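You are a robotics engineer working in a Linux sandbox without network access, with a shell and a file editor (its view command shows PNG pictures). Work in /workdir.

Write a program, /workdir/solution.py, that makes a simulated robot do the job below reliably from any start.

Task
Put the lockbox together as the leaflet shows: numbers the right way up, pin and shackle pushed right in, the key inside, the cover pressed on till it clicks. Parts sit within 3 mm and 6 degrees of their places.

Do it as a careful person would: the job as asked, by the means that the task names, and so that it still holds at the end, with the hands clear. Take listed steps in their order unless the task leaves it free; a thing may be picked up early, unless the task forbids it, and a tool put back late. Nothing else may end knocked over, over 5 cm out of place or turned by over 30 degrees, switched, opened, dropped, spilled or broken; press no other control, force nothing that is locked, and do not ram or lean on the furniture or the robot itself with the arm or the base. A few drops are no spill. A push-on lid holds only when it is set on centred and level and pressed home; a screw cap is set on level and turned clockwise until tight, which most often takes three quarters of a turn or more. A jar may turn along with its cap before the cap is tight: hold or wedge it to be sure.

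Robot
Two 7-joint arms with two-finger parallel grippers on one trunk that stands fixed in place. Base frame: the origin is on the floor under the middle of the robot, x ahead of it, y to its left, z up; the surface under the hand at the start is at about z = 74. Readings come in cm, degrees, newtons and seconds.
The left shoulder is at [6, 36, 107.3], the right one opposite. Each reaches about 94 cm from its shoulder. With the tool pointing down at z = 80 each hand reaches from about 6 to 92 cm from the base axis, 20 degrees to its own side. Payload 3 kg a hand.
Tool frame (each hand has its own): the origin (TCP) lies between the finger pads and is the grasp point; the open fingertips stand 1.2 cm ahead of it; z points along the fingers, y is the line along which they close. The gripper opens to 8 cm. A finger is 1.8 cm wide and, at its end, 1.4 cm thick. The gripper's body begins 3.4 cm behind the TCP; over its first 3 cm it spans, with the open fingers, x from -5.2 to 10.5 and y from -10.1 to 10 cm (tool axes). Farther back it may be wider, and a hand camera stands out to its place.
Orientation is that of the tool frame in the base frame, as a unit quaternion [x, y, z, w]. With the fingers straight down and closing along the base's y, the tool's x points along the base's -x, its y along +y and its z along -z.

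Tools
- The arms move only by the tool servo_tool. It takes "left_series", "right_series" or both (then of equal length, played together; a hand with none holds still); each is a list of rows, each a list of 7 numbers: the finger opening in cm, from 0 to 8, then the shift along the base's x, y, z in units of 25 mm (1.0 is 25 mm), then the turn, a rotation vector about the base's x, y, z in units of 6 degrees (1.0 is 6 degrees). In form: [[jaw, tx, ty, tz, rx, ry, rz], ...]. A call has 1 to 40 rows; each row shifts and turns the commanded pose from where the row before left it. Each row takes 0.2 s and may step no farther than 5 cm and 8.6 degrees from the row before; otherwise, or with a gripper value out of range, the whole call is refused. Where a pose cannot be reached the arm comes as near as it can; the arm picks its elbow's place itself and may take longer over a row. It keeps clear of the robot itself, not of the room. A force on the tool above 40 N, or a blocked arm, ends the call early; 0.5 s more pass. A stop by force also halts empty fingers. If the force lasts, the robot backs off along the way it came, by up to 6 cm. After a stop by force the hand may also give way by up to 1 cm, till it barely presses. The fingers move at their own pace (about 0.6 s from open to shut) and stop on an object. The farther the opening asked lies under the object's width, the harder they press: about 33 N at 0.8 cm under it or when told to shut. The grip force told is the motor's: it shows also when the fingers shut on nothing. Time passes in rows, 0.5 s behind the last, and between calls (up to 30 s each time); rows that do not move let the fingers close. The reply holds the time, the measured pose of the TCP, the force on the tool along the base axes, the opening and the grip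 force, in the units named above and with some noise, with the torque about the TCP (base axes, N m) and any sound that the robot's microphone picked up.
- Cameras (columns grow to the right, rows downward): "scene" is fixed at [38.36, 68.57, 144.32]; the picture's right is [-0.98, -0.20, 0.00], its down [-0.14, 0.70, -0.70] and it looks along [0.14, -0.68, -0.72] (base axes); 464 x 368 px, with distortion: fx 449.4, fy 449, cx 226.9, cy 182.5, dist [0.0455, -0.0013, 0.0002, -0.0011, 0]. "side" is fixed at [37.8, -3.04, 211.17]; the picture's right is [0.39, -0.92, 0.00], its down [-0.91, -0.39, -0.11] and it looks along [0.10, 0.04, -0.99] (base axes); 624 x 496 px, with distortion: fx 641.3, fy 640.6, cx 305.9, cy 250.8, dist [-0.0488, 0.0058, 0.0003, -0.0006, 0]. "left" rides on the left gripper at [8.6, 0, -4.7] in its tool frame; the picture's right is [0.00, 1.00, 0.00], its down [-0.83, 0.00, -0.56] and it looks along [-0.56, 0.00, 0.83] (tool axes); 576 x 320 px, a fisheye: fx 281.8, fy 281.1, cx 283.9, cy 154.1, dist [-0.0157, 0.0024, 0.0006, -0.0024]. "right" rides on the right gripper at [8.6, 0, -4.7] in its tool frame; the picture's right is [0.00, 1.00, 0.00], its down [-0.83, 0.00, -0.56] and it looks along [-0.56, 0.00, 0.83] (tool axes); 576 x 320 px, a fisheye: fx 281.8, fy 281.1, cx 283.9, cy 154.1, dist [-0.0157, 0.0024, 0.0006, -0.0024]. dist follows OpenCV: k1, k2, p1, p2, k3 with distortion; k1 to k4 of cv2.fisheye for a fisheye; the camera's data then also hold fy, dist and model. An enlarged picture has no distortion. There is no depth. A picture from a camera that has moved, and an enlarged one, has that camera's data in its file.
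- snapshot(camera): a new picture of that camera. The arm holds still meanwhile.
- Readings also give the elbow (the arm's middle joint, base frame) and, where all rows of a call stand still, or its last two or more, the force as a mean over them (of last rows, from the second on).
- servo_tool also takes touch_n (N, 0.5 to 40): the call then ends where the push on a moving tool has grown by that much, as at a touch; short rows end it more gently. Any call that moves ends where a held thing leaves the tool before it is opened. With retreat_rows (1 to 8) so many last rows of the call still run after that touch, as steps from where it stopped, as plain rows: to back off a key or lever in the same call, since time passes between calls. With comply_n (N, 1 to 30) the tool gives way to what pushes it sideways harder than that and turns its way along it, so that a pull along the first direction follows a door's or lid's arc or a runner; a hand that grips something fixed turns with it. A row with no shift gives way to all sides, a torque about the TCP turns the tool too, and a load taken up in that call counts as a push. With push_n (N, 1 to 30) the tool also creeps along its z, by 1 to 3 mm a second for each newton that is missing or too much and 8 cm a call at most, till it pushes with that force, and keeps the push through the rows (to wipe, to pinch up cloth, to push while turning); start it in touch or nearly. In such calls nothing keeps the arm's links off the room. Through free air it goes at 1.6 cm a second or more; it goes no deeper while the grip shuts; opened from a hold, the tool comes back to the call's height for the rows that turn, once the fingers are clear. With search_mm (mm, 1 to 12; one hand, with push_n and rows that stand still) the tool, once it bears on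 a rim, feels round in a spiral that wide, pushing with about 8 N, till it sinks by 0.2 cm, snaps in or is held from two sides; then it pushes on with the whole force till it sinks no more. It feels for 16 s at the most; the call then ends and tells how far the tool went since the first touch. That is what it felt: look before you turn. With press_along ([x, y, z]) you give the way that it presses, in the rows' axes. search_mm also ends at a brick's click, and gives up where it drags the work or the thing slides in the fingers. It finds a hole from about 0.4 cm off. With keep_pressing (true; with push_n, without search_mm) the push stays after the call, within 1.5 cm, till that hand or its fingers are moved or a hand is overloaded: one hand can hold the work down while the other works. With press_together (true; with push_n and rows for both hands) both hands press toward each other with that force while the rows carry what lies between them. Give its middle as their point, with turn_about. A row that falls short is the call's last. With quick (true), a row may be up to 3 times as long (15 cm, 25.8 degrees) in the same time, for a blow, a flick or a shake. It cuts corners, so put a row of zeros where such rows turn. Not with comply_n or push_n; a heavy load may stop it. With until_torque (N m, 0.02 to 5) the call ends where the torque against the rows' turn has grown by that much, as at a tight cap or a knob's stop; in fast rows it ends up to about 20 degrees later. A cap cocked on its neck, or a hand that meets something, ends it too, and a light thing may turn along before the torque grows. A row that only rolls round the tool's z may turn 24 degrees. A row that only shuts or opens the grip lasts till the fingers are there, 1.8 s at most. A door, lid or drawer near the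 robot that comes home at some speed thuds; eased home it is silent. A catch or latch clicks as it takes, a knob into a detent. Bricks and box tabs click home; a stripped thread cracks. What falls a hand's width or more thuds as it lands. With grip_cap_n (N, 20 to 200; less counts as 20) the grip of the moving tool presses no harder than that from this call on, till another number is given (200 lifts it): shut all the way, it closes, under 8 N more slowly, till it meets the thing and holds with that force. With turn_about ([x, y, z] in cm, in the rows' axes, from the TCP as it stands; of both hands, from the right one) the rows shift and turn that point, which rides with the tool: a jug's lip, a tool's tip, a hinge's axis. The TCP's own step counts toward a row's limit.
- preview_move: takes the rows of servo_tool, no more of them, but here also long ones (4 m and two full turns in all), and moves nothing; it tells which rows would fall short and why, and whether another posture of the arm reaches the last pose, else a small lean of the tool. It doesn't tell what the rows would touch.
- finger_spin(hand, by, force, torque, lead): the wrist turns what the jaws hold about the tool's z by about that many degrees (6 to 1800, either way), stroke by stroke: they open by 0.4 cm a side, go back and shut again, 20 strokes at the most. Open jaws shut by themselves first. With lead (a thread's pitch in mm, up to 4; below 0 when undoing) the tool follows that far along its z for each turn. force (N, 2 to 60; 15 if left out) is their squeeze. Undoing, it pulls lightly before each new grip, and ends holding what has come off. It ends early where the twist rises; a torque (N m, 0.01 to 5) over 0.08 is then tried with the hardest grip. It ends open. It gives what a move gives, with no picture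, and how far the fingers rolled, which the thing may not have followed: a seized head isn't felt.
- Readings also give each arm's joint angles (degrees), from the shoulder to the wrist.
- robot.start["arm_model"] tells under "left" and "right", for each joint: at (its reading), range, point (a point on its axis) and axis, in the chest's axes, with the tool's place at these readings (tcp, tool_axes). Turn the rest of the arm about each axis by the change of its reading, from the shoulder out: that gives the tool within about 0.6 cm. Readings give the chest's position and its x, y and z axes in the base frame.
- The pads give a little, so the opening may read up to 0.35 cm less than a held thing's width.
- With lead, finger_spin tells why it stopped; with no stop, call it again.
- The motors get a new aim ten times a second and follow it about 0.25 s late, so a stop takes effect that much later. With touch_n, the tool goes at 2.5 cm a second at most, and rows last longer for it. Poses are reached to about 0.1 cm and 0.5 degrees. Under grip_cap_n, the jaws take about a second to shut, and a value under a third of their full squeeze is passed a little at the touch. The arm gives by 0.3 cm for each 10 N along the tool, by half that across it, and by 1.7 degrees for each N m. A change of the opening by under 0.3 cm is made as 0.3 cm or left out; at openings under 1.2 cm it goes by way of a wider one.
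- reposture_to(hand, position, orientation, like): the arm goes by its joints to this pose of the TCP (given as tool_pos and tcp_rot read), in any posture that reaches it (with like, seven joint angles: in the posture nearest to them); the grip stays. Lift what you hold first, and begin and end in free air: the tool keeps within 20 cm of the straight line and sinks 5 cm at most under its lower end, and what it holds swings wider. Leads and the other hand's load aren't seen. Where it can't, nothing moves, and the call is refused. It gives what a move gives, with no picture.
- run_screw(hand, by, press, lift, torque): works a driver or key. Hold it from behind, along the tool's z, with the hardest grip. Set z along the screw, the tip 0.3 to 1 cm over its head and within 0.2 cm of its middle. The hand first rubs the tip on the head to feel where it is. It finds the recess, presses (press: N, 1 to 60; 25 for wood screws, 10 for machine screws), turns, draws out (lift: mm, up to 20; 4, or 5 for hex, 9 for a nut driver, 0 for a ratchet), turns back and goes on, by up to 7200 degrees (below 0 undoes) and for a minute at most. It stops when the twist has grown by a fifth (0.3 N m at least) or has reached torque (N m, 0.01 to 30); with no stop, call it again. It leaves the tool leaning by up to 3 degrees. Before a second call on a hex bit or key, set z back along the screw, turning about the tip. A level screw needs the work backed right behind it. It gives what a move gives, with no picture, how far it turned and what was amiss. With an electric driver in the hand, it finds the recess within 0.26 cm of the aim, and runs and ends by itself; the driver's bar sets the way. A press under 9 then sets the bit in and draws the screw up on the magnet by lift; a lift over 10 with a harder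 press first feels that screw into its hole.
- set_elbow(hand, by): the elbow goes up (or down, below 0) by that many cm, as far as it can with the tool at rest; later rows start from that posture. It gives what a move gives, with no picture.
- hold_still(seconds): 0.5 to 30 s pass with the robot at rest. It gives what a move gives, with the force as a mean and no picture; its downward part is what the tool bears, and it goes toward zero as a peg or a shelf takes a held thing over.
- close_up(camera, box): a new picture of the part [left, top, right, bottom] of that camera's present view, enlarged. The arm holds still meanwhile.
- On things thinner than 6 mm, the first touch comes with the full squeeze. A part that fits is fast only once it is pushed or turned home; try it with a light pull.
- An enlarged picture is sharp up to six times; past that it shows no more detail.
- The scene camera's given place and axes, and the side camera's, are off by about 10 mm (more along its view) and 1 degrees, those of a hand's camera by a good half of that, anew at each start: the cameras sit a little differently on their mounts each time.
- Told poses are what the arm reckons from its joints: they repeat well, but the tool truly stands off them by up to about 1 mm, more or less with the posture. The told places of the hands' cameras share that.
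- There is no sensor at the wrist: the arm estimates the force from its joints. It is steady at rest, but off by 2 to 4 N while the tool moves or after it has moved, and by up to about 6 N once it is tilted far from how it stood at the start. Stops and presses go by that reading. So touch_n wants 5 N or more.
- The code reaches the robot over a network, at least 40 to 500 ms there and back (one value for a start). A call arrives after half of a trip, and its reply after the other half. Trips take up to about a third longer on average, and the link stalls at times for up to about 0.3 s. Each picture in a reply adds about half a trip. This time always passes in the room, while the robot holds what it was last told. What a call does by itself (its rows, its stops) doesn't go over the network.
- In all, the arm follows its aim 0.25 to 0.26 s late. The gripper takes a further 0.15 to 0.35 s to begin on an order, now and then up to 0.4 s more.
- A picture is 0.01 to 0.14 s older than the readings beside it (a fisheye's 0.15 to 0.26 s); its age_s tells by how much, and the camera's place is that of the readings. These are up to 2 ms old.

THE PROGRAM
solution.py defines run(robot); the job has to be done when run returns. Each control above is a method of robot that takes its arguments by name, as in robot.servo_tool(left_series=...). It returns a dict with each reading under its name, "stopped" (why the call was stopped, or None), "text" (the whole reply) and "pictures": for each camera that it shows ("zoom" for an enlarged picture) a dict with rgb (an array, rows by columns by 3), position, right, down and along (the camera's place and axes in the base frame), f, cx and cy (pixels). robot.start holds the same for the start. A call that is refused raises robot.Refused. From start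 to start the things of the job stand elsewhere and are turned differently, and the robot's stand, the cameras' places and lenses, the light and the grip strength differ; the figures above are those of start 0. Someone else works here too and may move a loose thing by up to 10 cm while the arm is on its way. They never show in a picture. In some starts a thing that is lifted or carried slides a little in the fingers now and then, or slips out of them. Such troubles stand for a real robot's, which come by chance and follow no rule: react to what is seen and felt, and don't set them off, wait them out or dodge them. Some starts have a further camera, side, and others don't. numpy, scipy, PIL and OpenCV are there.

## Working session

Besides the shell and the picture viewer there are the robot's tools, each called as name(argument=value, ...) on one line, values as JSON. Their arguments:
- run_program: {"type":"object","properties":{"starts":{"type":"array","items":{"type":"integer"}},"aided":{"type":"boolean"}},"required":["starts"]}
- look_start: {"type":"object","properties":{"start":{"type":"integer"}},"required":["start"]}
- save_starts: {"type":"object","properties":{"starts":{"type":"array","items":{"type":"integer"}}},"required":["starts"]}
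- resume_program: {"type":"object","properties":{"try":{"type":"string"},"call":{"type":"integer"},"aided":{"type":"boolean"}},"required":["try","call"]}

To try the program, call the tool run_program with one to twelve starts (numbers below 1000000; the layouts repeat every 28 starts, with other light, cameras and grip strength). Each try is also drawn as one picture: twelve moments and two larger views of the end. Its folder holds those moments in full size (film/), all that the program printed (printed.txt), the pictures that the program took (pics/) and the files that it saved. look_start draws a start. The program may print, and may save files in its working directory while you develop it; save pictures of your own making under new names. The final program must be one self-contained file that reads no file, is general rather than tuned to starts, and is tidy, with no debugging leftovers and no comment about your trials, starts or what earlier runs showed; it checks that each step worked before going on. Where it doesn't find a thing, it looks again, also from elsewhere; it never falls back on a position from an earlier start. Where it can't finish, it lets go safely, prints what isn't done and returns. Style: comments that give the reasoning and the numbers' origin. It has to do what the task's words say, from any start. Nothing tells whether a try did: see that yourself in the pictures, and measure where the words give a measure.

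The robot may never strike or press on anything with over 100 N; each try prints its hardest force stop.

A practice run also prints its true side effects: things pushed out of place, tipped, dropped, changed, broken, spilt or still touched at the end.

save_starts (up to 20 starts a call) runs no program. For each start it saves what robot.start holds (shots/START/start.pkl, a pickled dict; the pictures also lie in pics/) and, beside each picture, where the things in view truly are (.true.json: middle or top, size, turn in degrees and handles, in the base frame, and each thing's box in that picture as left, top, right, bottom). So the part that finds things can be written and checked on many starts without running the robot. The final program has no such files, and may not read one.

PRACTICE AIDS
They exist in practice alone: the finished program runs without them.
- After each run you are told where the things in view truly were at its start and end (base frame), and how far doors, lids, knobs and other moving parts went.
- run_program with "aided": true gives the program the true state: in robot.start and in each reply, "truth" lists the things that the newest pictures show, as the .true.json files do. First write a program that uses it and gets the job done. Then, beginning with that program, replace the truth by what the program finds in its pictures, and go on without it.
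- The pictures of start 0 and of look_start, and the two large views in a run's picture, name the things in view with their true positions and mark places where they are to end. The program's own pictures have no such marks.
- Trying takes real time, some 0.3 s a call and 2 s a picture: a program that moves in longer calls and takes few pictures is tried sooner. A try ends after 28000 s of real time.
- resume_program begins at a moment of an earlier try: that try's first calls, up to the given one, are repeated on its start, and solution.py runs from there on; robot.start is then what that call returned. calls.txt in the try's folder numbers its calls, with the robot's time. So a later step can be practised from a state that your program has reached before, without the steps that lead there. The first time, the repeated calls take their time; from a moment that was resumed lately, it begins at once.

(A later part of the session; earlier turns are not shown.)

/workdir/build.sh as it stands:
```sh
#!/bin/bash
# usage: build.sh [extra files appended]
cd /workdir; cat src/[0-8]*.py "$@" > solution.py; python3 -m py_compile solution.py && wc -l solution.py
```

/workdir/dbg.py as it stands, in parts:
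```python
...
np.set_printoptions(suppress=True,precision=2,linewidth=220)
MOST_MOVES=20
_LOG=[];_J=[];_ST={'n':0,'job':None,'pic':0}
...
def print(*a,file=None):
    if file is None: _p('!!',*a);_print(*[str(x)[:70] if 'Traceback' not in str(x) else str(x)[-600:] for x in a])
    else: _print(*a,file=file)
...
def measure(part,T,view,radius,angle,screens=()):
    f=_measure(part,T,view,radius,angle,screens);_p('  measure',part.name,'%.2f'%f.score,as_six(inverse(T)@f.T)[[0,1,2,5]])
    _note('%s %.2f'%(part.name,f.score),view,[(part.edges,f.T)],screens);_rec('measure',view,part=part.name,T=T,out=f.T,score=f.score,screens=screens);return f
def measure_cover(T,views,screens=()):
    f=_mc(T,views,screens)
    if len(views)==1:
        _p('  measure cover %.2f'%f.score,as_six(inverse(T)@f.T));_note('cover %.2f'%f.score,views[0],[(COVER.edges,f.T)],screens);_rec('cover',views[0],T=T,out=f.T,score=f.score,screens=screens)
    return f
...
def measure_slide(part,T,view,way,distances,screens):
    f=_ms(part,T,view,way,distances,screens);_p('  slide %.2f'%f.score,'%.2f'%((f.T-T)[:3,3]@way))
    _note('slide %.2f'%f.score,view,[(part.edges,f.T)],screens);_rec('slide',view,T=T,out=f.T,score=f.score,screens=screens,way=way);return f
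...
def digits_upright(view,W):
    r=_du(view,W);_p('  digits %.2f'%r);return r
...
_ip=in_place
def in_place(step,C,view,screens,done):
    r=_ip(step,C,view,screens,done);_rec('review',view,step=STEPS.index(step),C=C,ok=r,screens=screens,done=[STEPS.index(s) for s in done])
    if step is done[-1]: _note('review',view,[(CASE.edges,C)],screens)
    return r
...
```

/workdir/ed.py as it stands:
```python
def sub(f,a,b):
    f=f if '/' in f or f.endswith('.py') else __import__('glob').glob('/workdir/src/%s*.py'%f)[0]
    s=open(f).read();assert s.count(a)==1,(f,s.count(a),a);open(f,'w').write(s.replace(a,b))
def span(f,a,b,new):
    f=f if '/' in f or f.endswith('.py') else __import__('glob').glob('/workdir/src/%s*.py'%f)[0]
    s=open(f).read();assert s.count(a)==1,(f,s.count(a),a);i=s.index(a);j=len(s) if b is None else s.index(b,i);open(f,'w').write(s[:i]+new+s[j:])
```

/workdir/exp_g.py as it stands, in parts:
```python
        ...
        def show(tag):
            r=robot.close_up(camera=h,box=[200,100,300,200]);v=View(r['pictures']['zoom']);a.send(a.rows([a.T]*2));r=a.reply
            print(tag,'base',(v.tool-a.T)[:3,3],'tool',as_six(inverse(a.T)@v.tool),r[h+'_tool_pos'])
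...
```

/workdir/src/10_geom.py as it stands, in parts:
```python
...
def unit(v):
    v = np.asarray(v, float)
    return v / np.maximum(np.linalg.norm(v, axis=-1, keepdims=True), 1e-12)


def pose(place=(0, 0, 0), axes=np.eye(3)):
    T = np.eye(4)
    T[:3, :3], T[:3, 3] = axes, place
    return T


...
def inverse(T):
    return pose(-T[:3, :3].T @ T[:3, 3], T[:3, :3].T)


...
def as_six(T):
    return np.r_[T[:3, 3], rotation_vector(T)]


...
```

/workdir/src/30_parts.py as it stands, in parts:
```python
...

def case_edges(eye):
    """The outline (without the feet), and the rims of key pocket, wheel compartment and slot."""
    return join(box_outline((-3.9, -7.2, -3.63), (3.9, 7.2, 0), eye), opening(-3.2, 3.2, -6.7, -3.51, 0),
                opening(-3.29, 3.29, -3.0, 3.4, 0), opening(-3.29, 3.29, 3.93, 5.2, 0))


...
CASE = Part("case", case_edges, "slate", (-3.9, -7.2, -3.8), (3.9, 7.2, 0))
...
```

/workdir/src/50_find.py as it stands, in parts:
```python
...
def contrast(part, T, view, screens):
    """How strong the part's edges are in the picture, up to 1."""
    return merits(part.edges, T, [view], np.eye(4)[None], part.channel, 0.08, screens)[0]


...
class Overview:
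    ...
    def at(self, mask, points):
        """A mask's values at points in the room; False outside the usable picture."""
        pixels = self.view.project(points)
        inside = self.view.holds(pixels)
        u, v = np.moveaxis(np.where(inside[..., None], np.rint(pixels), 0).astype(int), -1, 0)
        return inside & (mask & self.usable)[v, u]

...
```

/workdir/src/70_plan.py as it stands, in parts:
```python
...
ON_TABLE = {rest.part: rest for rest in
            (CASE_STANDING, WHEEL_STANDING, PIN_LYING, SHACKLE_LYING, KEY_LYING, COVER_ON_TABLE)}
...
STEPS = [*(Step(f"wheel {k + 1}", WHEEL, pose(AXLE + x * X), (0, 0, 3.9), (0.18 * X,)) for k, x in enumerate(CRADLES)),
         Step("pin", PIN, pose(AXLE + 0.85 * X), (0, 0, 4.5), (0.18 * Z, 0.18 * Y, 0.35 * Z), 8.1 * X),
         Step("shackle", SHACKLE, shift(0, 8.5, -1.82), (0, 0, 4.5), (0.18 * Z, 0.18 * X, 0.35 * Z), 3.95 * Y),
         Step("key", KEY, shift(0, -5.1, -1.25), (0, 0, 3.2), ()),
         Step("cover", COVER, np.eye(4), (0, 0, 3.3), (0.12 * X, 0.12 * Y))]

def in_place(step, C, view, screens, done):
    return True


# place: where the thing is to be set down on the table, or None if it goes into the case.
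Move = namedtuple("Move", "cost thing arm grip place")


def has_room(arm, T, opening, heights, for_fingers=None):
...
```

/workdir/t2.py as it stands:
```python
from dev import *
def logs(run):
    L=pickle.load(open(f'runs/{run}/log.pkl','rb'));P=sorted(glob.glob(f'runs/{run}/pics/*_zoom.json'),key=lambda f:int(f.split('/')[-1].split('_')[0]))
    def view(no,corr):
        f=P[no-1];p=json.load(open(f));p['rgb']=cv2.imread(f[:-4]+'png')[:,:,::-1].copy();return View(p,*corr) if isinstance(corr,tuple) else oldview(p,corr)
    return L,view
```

View /workdir/v/m.png

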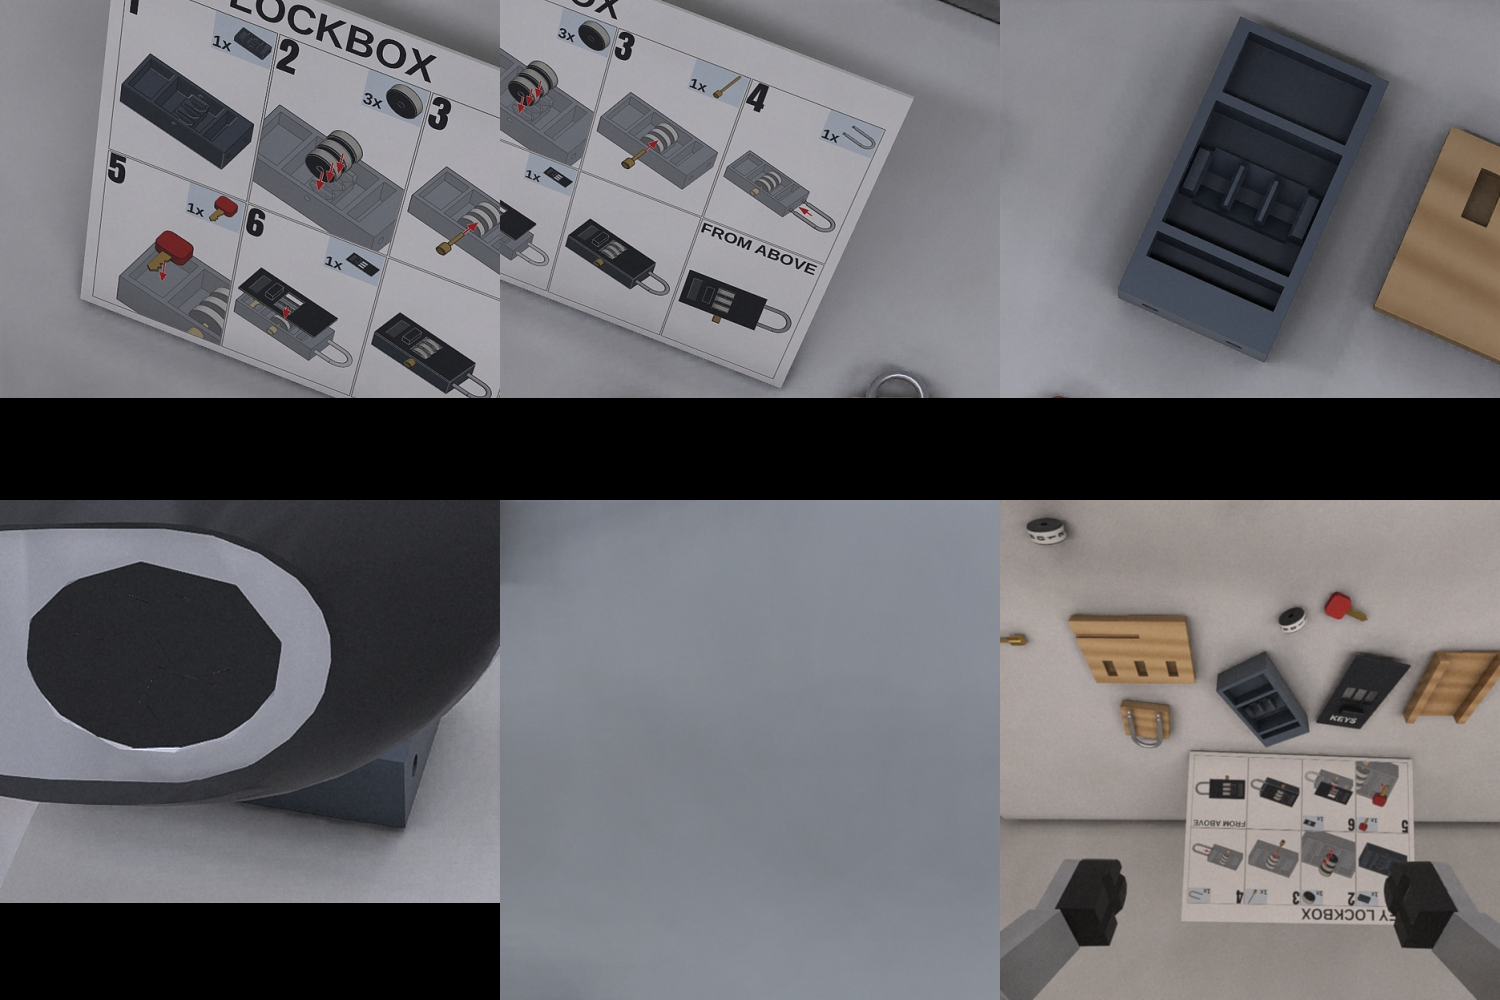

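```bash
cd /workdir; python3 - <<'E'
from ed import *
sub('30','''def case_edges(eye):''','''# The case's side walls, and the walls across it round key pocket, wheel compartment and slot.
WALLS = [*(((x0, -7.2, -3.8), (x1, 7.2, 0)) for x0, x1 in ((-3.9, -3.29), (3.29, 3.9))),
         *(((-3.9, y0, -3.8), (3.9, y1, 0)) for y0, y1 in ((-7.2, -6.7), (-3.51, -3.0), (3.4, 3.93), (5.2, 7.2)))]


def case_edges(eye):''')
span('70','def in_place','\n\n\n# place: where','''def find_in_case(step, C, view, screens):
    """The pose of a step's part at its place in the case or on its way there, or None if it isn't seen."""
    part, T = ON_TABLE[step.part].looks, step.at(C)
    screens = [*screens, *((C, *wall) for wall in WALLS)]
    if step.way is not None:
        T = measure_slide(part, T, view, C[:3, :3] @ unit(step.way), np.arange(-0.2, max(step.way) - 1, 0.05), screens).T
    else:
        T = measure(part, T, view, 0.45, 12, screens).T
    return T, contrast(part, T, view, screens)''')
E
cat > t3.py <<'E'
from t2 import *
for r in('029_start13','030_start2','030_start13'):
  L,view=logs(r);print(r)
  for e in L:
    if e['kind']=='review' and e['step']==e['done'][-1]:
        v=view(e['no'],e['corr']);C=measure(CASE,e['C'],v,.75,5,e['screens']).T;o=[]
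        for k,st in enumerate(STEPS[:-1]):
            T,c=find_in_case(st,C,v,e['screens']);d=as_six(inverse(st.at(C))@T)
            o.append('%s%.2f(%.2f %.2f %d%s)'%('*' if k in e['done'] else ' ',c,d[0],d[1],d[5],' %.1f'%digits_upright(v,T) if k<3 else ''))
        print(e['call'],*o,'cov %.2f'%measure_cover(C,[v],e['screens']).score)
E
OMP_NUM_THREADS=1 python3 t3.py
```

```text
029_start13
267 *0.36(0.01 -0.02 0 0.7)  0.20(-0.42 0.62 9 0.0)  0.08(0.06 0.78 -9 0.0)  0.13(3.10 -0.00 0)  0.05(-0.00 0.65 0)  0.06(-0.31 -0.04 0) cov 0.48
030_start2
123 *0.34(0.06 -0.04 0 0.7)  0.17(-0.25 0.14 0 0.0)  0.05(-0.39 -0.55 2 0.0)  0.01(1.80 -0.00 0)  0.04(-0.00 0.10 0)  0.04(-0.08 0.01 2) cov 0.48
190 *0.34(0.06 -0.04 0 0.7) *0.12(-0.03 0.07 0 0.9)  0.33(-0.44 0.12 -2 0.1)  0.05(0.15 -0.00 0)  0.05(-0.00 0.10 0)  0.04(-0.37 0.02 2) cov 0.65
249 *0.34(0.06 -0.03 0 0.7) *0.15(0.50 -0.26 5 0.1) *0.34(0.00 0.05 0 0.7)  0.01(-0.05 0.00 0)  0.06(-0.00 0.10 0)  0.03(0.01 0.18 7) cov 0.66
296 *0.35(0.04 0.02 0 0.8) *0.20(-0.05 -0.04 0 1.1) *0.38(-0.06 0.01 0 0.8) *0.54(-0.05 0.00 0)  0.04(-0.00 0.10 0)  0.05(-0.29 0.03 2) cov 0.63
336 *0.35(0.04 0.02 0 0.8) *0.16(-0.52 -0.09 -2 -0.2) *0.37(-0.06 -0.00 0 0.9) *0.54(-0.05 0.00 0) *0.42(-0.00 0.40 0)  0.04(-0.30 0.12 6) cov 0.65
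370 *0.36(0.07 -0.03 0 0.8) *0.33(-0.02 0.01 0 1.0) *0.34(-0.03 0.02 0 0.7) *0.53(0.00 0.00 0) *0.41(-0.00 0.40 0) *0.94(-0.07 0.01 0) cov 0.63
030_start13
124 *0.38(0.01 -0.06 0 0.8)  0.27(-0.14 0.34 0 0.0)  0.09(-0.21 0.56 2 0.0)  0.02(0.80 0.00 0)  0.03(0.00 0.75 0)  0.04(-0.39 0.14 6) cov 0.46
246 *0.37(0.01 -0.21 1 0.3) *0.39(-0.43 -0.16 -1 -0.2)  0.32(-0.36 -0.30 -4 0.0)  0.01(3.40 0.00 0)  0.04(0.00 0.65 0)  0.05(-0.40 0.04 2) cov 0.60
364 *0.41(0.05 -0.02 0 0.8) *0.30(0.04 -0.05 0 0.7) *0.35(-0.05 0.03 0 0.9)  0.00(-0.10 0.00 0)  0.02(-0.00 0.10 0)  0.03(-0.14 0.05 2) cov 0.64
412 *0.34(0.02 0.02 0 0.7) *0.34(0.04 0.01 0 0.8) *0.34(-0.07 -0.05 0 0.6) *0.55(-0.05 0.00 0)  0.05(-0.00 0.10 0)  0.08(-0.40 -0.00 2) cov 0.61
```

```bash
cd /workdir; python3 - <<'E'
from ed import *
sub('70','def find_in_case','def in_place(step, C, view, screens, done):\n    return True\n\n\ndef find_in_case')
sub('dbg.py',"MOST_MOVES=20","MOST_MOVES=19")
E
./build.sh dbg.py
cat > show.sh <<'E'
#!/bin/bash
# show.sh run [from to]
awk -F'[][]' -v a=${2:-0} -v b=${3:-99999} '$2>=a && $2<=b' runs/$1/dbg.txt | grep -v "${X:-measure \|lowered\|digits\|taken\|force on the tool changed\|slide [01]\|REVIEW}" | sed 's/; the commanded pose.*//; s/; another posture.*/ (other posture)/; s/(1 is at the shoulder)//; s/hand would fall short: row[^(]*//' | cut -c1-${W:-150}
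E
chmod +x show.sh
```

```text
1798 solution.py
```

run_program(starts=[0,1,3,5])

```text
start 0: the program ran to its end; ended at 1210 s after 832 calls; force stops 0; side effects: none; picture: runs/033_start0/film.png
truly, at the start (base frame, cm): lockbox case middle [60.7, 0.2, 75.9], turned 89.0 degrees; number wheel middle [49.8, -18.0, 75.5], turned -166.0 degrees; number wheel middle [44.5, -7.4, 75.5], turned -142.0 degrees; number wheel middle [57.9, 15.0, 75.5], turned -71.0 degrees; axle pin middle [59.7, -18.5, 75.5], turned -91.0 degrees; steel shackle middle [76.9, -18.9, 76.2], turned -68.0 degrees; door key middle [45.2, 4.3, 74.5], turned 174.0 degrees; lockbox cover middle [53.1, 33.0, 76.2], turned -178.0 degrees; cover rest block middle [54.1, 27.2, 75.2], turned -91.0 degrees; leaflet middle [85.3, 12.0, 87.3], turned -89.0 degrees; wheel holder middle [62.6, -14.4, 74.8], turned -91.0 degrees; shackle block middle [75.6, -19.4, 74.9], turned -68.0 degrees
truly, at the end (base frame, cm): lockbox case middle [36.0, -6.0, 75.9], turned -2.0 degrees; number wheel middle [46.6, -18.8, 74.6], turned -134.0 degrees; number wheel middle [36.1, -8.1, 77.3], turned 88.0 degrees; number wheel middle [34.2, -5.7, 76.9], turned -2.0 degrees; axle pin middle [59.7, -18.5, 75.5], turned -91.0 degrees; steel shackle middle [76.9, -18.9, 76.2], turned -68.0 degrees; door key middle [45.2, 4.3, 74.5], turned 174.0 degrees; lockbox cover middle [56.0, 40.1, 75.2], turned 92.0 degrees; cover rest block middle [54.1, 27.2, 75.2], turned -91.0 degrees
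the left hand didn't get where it was sent (stopped in row 18 (left ha
the wheel 2 doesn't go in; looking again
the wheel 2 doesn't go in; looking again
the right hand didn't get where it was sent (stopped in row 5 (right h
the wheel isn't where it was seen; looking again
the wheel isn't where it was seen; looking again
the wheel isn't where it was seen; looking again
the wheel isn't where it was seen; looking again
not done: wheel 2, wheel 3, pin, shackle, key, cover

start 1: the program ran to its end; ended at 2002 s after 1277 calls; force stops 0; side effects: none; picture: runs/033_start1/film.png
truly, at the start (base frame, cm): lockbox case middle [69.4, 14.2, 75.9], turned 99.0 degrees; number wheel middle [68.0, 2.6, 75.5], turned -168.0 degrees; number wheel middle [62.6, 4.3, 75.5], turned -151.0 degrees; number wheel middle [71.3, -17.5, 75.5], turned 58.0 degrees; axle pin middle [40.6, -11.6, 74.5], turned 48.0 degrees; steel shackle middle [76.7, -5.0, 76.2], turned -77.0 degrees; door key middle [55.1, 24.1, 74.5], turned -18.0 degrees; lockbox cover middle [52.2, 30.1, 75.6], turned 22.0 degrees; cover rest block middle [67.0, 29.0, 75.2], turned -90.0 degrees; wheel holder middle [61.0, -15.0, 74.8], turned -90.0 degrees; shackle block middle [75.5, -5.3, 74.9], turned -77.0 degrees
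truly, at the end (base frame, cm): lockbox case middle [44.2, -0.7, 75.9], turned 98.0 degrees; number wheel middle [43.8, 1.1, 76.9], turned 98.0 degrees; number wheel middle [44.3, -2.4, 76.8], turned 98.0 degrees; number wheel middle [44.0, -0.7, 76.9], turned 98.0 degrees; axle pin middle [43.9, 0.2, 76.9], turned 98.0 degrees; steel shackle middle [50.0, -12.1, 74.4], turned -1.0 degrees; door key middle [55.1, 24.1, 74.5], turned -18.0 degrees; lockbox cover middle [40.0, 31.9, 75.2], turned 24.0 degrees
the left hand finds no way; looking again
the shackle isn't where it was seen; looking again
not done: shackle, key, cover

start 3: the program ran to its end; ended at 1597 s after 1054 calls; force stops 0; side effects: none; picture: runs/033_start3/film.png
truly, at the start (base frame, cm): lockbox case middle [78.0, 6.8, 75.9], turned -64.0 degrees; number wheel middle [72.5, 17.1, 75.5], turned 87.0 degrees; number wheel middle [70.8, -25.5, 75.5], turned 99.0 degrees; number wheel middle [53.8, -7.1, 75.5], turned -175.0 degrees; axle pin middle [47.1, -20.7, 74.5], turned 31.0 degrees; steel shackle middle [82.3, -12.4, 76.2], turned -117.0 degrees; door key middle [53.6, 1.4, 74.5], turned -147.0 degrees; lockbox cover middle [69.7, 28.2, 76.4], turned -1.0 degrees; wheel holder middle [66.0, -15.0, 74.8], turned -90.0 degrees; cover rest block middle [74.7, 32.7, 75.2], turned -67.0 degrees; shackle block middle [81.1, -11.8, 74.9], turned -117.0 degrees
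truly, at the end (base frame, cm): lockbox case middle [42.2, 0.1, 75.9], turned -154.0 degrees; number wheel middle [40.7, -0.9, 76.9], turned -154.0 degrees; number wheel middle [42.3, -0.1, 76.9], turned -154.0 degrees; number wheel middle [43.9, 0.7, 76.9], turned -154.0 degrees; axle pin middle [41.5, -0.5, 76.9], turned -154.0 degrees; steel shackle middle [38.0, -21.1, 74.4], turned 50.0 degrees; door key middle [53.6, 1.4, 74.5], turned -147.0 degrees; lockbox cover middle [48.1, 28.1, 75.2], turned 75.0 degrees
the shackle isn't where it was seen; looking again
the shackle isn't where it was seen; looking again
the shackle isn't where it was seen; looking again
the left hand finds no way; looking again
the left hand finds no way; looking again
the left hand finds no way; looking again
not done: shackle, key, cover

start 5: the program ran to its end; ended at 1862 s after 1332 calls; force stops 0; side effects: none; picture: runs/033_start5/film.png
truly, at the start (base frame, cm): lockbox case middle [63.2, 16.8, 75.9], turned 180.0 degrees; number wheel middle [61.5, -28.3, 75.5], turned -144.0 degrees; number wheel middle [78.0, -9.3, 75.5], turned 82.0 degrees; number wheel middle [62.1, 5.2, 75.5], turned 179.0 degrees; axle pin middle [52.2, -30.5, 74.5], turned -78.0 degrees; steel shackle middle [88.1, -23.4, 76.2], turned -75.0 degrees; door key middle [76.3, 11.7, 74.5], turned 48.0 degrees; lockbox cover middle [76.6, 26.3, 76.5], turned -86.0 degrees; wheel holder middle [71.0, -20.0, 74.8], turned -90.0 degrees; cover rest block middle [76.6, 26.3, 75.2], turned -86.0 degrees; shackle block middle [86.8, -23.8, 74.9], turned -75.0 degrees
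truly, at the end (base frame, cm): lockbox case middle [43.6, 2.1, 75.9], turned -163.0 degrees; number wheel middle [45.4, 2.4, 76.9], turned -163.0 degrees; number wheel middle [42.0, 1.4, 76.8], turned -163.0 degrees; number wheel middle [43.7, 1.9, 76.8], turned -163.0 degrees; axle pin middle [42.8, 1.6, 76.9], turned -163.0 degrees; steel shackle middle [47.7, -9.2, 74.4], turned -156.0 degrees; door key middle [76.3, 11.7, 74.5], turned 48.0 degrees; lockbox cover middle [46.2, 26.1, 75.2], turned 80.0 degrees
the shackle has slipped; looking again
not done: shackle, key, cover
```

```bash
cd /workdir; ./show.sh 033_start0 | head -48; echo; ./show.sh 033_start1 | grep -v "held " | sed -n '14,40p'
```

```text
[13] 12s cal left 1.00 [-0.   -0.33 -0.69  0.09  0.1  -0.37]
[21] 17s cal right 1.00 [ 0.24 -0.04  0.05 -0.08 -0.79 -0.43]
[66] 72s table 73.990 [-0.3  0.2  0.1]
[66] 72s SURVEY case(60.9 0.2 88) cover(53.1 33.0 -177) key(45.3 4.4 173) pin(60.1 -18.2 -92) shackle(77.2 -18.8 -68) wheel(44.6 -7.4 35) wheel(57.9 1
[66] 72s PLAN wheel 1 : case at [60.9  0.2] 88, left arm, cost 0.8 (grip 0 lean 0) -> [36. -6.] -1
[89] 125s PLAN wheel 1 : wheel at [57.9 15. ] 108, left arm, cost 0.1 (grip 0 lean 0) 
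[94] 131s PLAN wheel 1 : wheel at [57.9 14.9] -71, left arm, cost 0.1 (grip 0 lean 0) 
[106] 149s   held wheel 0.77 [-0.05 -0.   -0.05  0.   -0.44  0.12]
[118] 164s PLAN wheel 2 : wheel at [44.6 -7.4] 35, left arm, cost 0.1 (grip 0 lean 0) 
[123] 173s PLAN wheel 2 : wheel at [44.5 -7.4] -142, left arm, cost 0.1 (grip 0 lean 0) 
[139] 192s    stop stopped in row 18 (left hand): the held thing left the tool
[139] 197s !! the left hand didn't get where it was sent (stopped in row 18 (left hand): the held thing left the tool
[186] 254s SURVEY case(36.1 -6.0 -1) cover(53.2 33.0 -177) key(45.3 4.4 174) pin(60.7 -18.4 -94) shackle(77.1 -18.9 -68) wheel(49.9 -18.0 13)
[186] 254s PLAN wheel 2 : wheel at [ 49.9 -18. ] 13, right arm, cost 0.3 (grip 0 lean 0) 
[190] 279s PLAN wheel 2 : wheel at [ 49.8 -18. ] -166, right arm, cost 0.3 (grip 0 lean 0) 
[210] 307s   held wheel 0.81 [ 0.02 -0.01 -0.02  0.   -0.54  0.03]
[221] 318s   held wheel 0.81 [-0.   -0.    0.    0.    0.03  0.02]
[234] 332s   held wheel 0.83 [-0.    0.   -0.07 -0.    0.12  0.02]
[242] 340s !! the wheel 2 doesn't go in; looking again
[295] 404s SURVEY case(36.1 -6.0 -1) cover(53.2 33.0 -177) key(45.3 4.3 173) pin(60.7 -18.2 -94) shackle(77.3 -18.9 -67) wheel(50.1 -18.7 13)
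[295] 404s PLAN wheel 2 : wheel at [ 50.1 -18.7] 13, right arm, cost 0.3 (grip 0 lean 0) 
[300] 429s PLAN wheel 2 : wheel at [ 49.9 -18.6] -166, right arm, cost 0.3 (grip 0 lean 0) 
[316] 450s   held wheel 0.57 [ 0.19  0.01  0.03 -0.    5.48  0.21]
[328] 463s   held wheel 0.68 [ 0.    0.   -0.01  0.    0.08  0.46]
[339] 474s   held wheel 0.64 [-0.02 -0.    0.02  0.    0.37  0.31]
[346] 482s !! the wheel 2 doesn't go in; looking again
[395] 546s SURVEY case(36.2 -6.0 -1) cover(53.2 33.0 -177) key(45.3 4.4 172) pin(60.7 -18.3 -94) shackle(77.1 -18.9 -68) wheel(49.6 -18.6 13)
[395] 546s PLAN wheel 2 : wheel at [ 49.6 -18.6] 13, right arm, cost 0.3 (grip 0 lean 0) 
[400] 572s PLAN wheel 2 : wheel at [ 49.5 -18.7] -165, right arm, cost 0.3 (grip 0 lean 0) 
[408] 580s    stop stopped in row 5 (right hand): the held thing left the tool
[408] 582s !! the right hand didn't get where it was sent (stopped in row 5 (right hand): the held thing left the tool
[461] 645s SURVEY case(36.1 -6.0 -1) cover(53.2 33.0 -177) key(45.3 4.3 174) pin(60.7 -18.4 -94) shackle(77.1 -18.8 -68)
[475] 676s    preview left (row 9: joint 1 at its end ; short by 2.4 cm and 0.0 degrees (other posture)
[503] 706s SURVEY case(36.2 -6.0 -1) cover(53.2 33.0 -177) key(45.3 4.4 175) pin(60.7 -18.2 -94) shackle(77.2 -18.7 -68) wheel(46.5 -18.8 154)
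[503] 706s PLAN wheel 2 : wheel at [ 46.5 -18.8] 154, left arm, cost 0.3 (grip 0 lean 0) 
[510] 732s !! the wheel isn't where it was seen; looking again
[548] 772s SURVEY case(36.2 -6.0 -1) cover(53.2 33.0 -177) key(45.3 4.3 173) pin(60.7 -18.3 -93) shackle(77.1 -18.8 -68)
[588] 828s SURVEY case(36.1 -6.0 -1) cover(53.2 33.0 -177) key(45.3 4.3 174) pin(60.7 -18.4 -94) shackle(77.2 -18.9 -68)
[625] 901s    preview left (row 9: joint 1 at its end ; short by 2.4 cm and 0.0 degrees (other posture)
[652] 931s SURVEY case(36.1 -6.0 -1) cover(40.1 31.8 2) key(45.2 4.3 175) pin(60.7 -18.2 -94) shackle(77.4 -18.9 -67) wheel(46.4 -18.8 153)
[652] 931s PLAN wheel 2 : wheel at [ 46.4 -18.8] 153, left arm, cost 0.3 (grip 0 lean 0) 
[661] 960s !! the wheel isn't where it was seen; looking again
[700] 1001s SURVEY case(36.1 -6.0 -1) cover(40.1 31.9 2) key(45.2 4.3 173) pin(60.6 -18.3 -94) shackle(77.1 -18.8 -68)
[737] 1055s SURVEY case(36.0 -6.0 -1) cover(40.1 31.9 2) key(45.2 4.3 174) pin(60.7 -18.4 -94) shackle(77.2 -18.9 -68) wheel(43.6 34.6 0)
[737] 1055s PLAN wheel 2 : cover at [40.1 31.9] 2, left arm, cost 1.0 (grip 0 lean 5) -> [56. 40.] 92
[767] 1122s PLAN wheel 2 : wheel at [43.6 34.6] 0, left arm, cost 0.3 (grip 0 lean 0) 
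[772] 1128s !! the wheel isn't where it was seen; looking again
[785] 1140s    preview left (row 9: joint 1 at its end ; short by 2.4 cm and 0.0 degrees (other posture)

[198] 304s    preview left (row 17: joint 1 at its end ; short by 3.5 cm and 0.0 degrees (other posture)
[199] 304s    preview left (row 6: joint 1 at its end ; short by 2.1 cm and 6.0 degrees (other posture)
[200] 304s    preview left (row 16: joint 1 at its end ; short by 3.3 cm and 0.0 degrees (other posture)
[200] 304s !! the left hand finds no way; looking again
[239] 352s SURVEY case(44.3 0.1 98) cover(52.3 30.2 22) pin(40.8 -11.8 48) shackle(77.3 -4.9 -76)
[239] 352s PLAN pin : pin at [ 40.8 -11.8] 48, right arm, cost 0.2 (grip 0 lean 0) 
[274] 420s   slide_home True [-0.22 -0.12  0.03  0.22 -0.24 -0.18] [-4.1  4.2 -2.7]
[283] 432s PLAN shackle : shackle at [77.3 -4.9] -76, right arm, cost 2.0 (grip 1 lean 11) -> [ 50. -12.] -1
[302] 465s PLAN shackle : shackle at [ 50. -12.] -1, right arm, cost 0.2 (grip 0 lean 0) 
[307] 470s !! the shackle isn't where it was seen; looking again
[322] 487s    preview left (row 9: joint 1 at its end ; short by 2.4 cm and 0.0 degrees (other posture)
[349] 519s SURVEY case(44.2 -0.6 98) cover(52.3 30.1 22)
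[392] 582s SURVEY case(44.4 -0.7 98) cover(52.2 30.1 22)
[455] 683s SURVEY case(44.4 -0.7 98) cover(40.2 30.0 22) key(55.3 24.0 -17)
[468] 713s    preview left (row 9: joint 1 at its end ; short by 2.4 cm and 0.0 degrees (other posture)
[496] 747s SURVEY case(44.2 -0.6 98) cover(40.1 30.0 22) key(55.3 24.1 -17)
[560] 849s SURVEY case(44.4 -0.7 98) cover(50.1 38.0 22) key(55.4 24.1 -17)
[600] 909s SURVEY case(44.4 -0.8 98) cover(50.1 38.0 22) key(55.3 24.0 -17)
[632] 978s    preview left (row 8: joint 1 at its end ; short by 2.3 cm and 0.0 degrees (other posture)
[661] 1013s SURVEY case(44.2 -0.7 98) cover(40.1 31.9 23) key(55.3 24.1 -17)
[699] 1071s SURVEY case(44.4 -0.7 98) cover(40.1 31.9 23) key(55.3 24.1 -17)
[760] 1174s SURVEY case(44.3 -0.7 98) cover(50.2 38.0 22) key(55.3 24.1 -17)
[774] 1204s    preview left (row 9: joint 1 at its end ; short by 2.4 cm and 0.0 degrees (other posture)
[800] 1236s SURVEY case(44.2 -0.7 98) cover(50.1 38.0 22) key(55.3 24.1 -17)
[861] 1331s SURVEY case(44.5 -0.7 98) cover(40.1 31.9 22) key(55.4 24.1 -17)
[896] 1385s SURVEY case(44.4 -0.7 98) cover(40.0 32.0 23) key(55.3 24.0 -17)
[935] 1462s    preview left (row 8: joint 1 at its end ; short by 2.2 cm and 0.0 degrees (other posture)
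```

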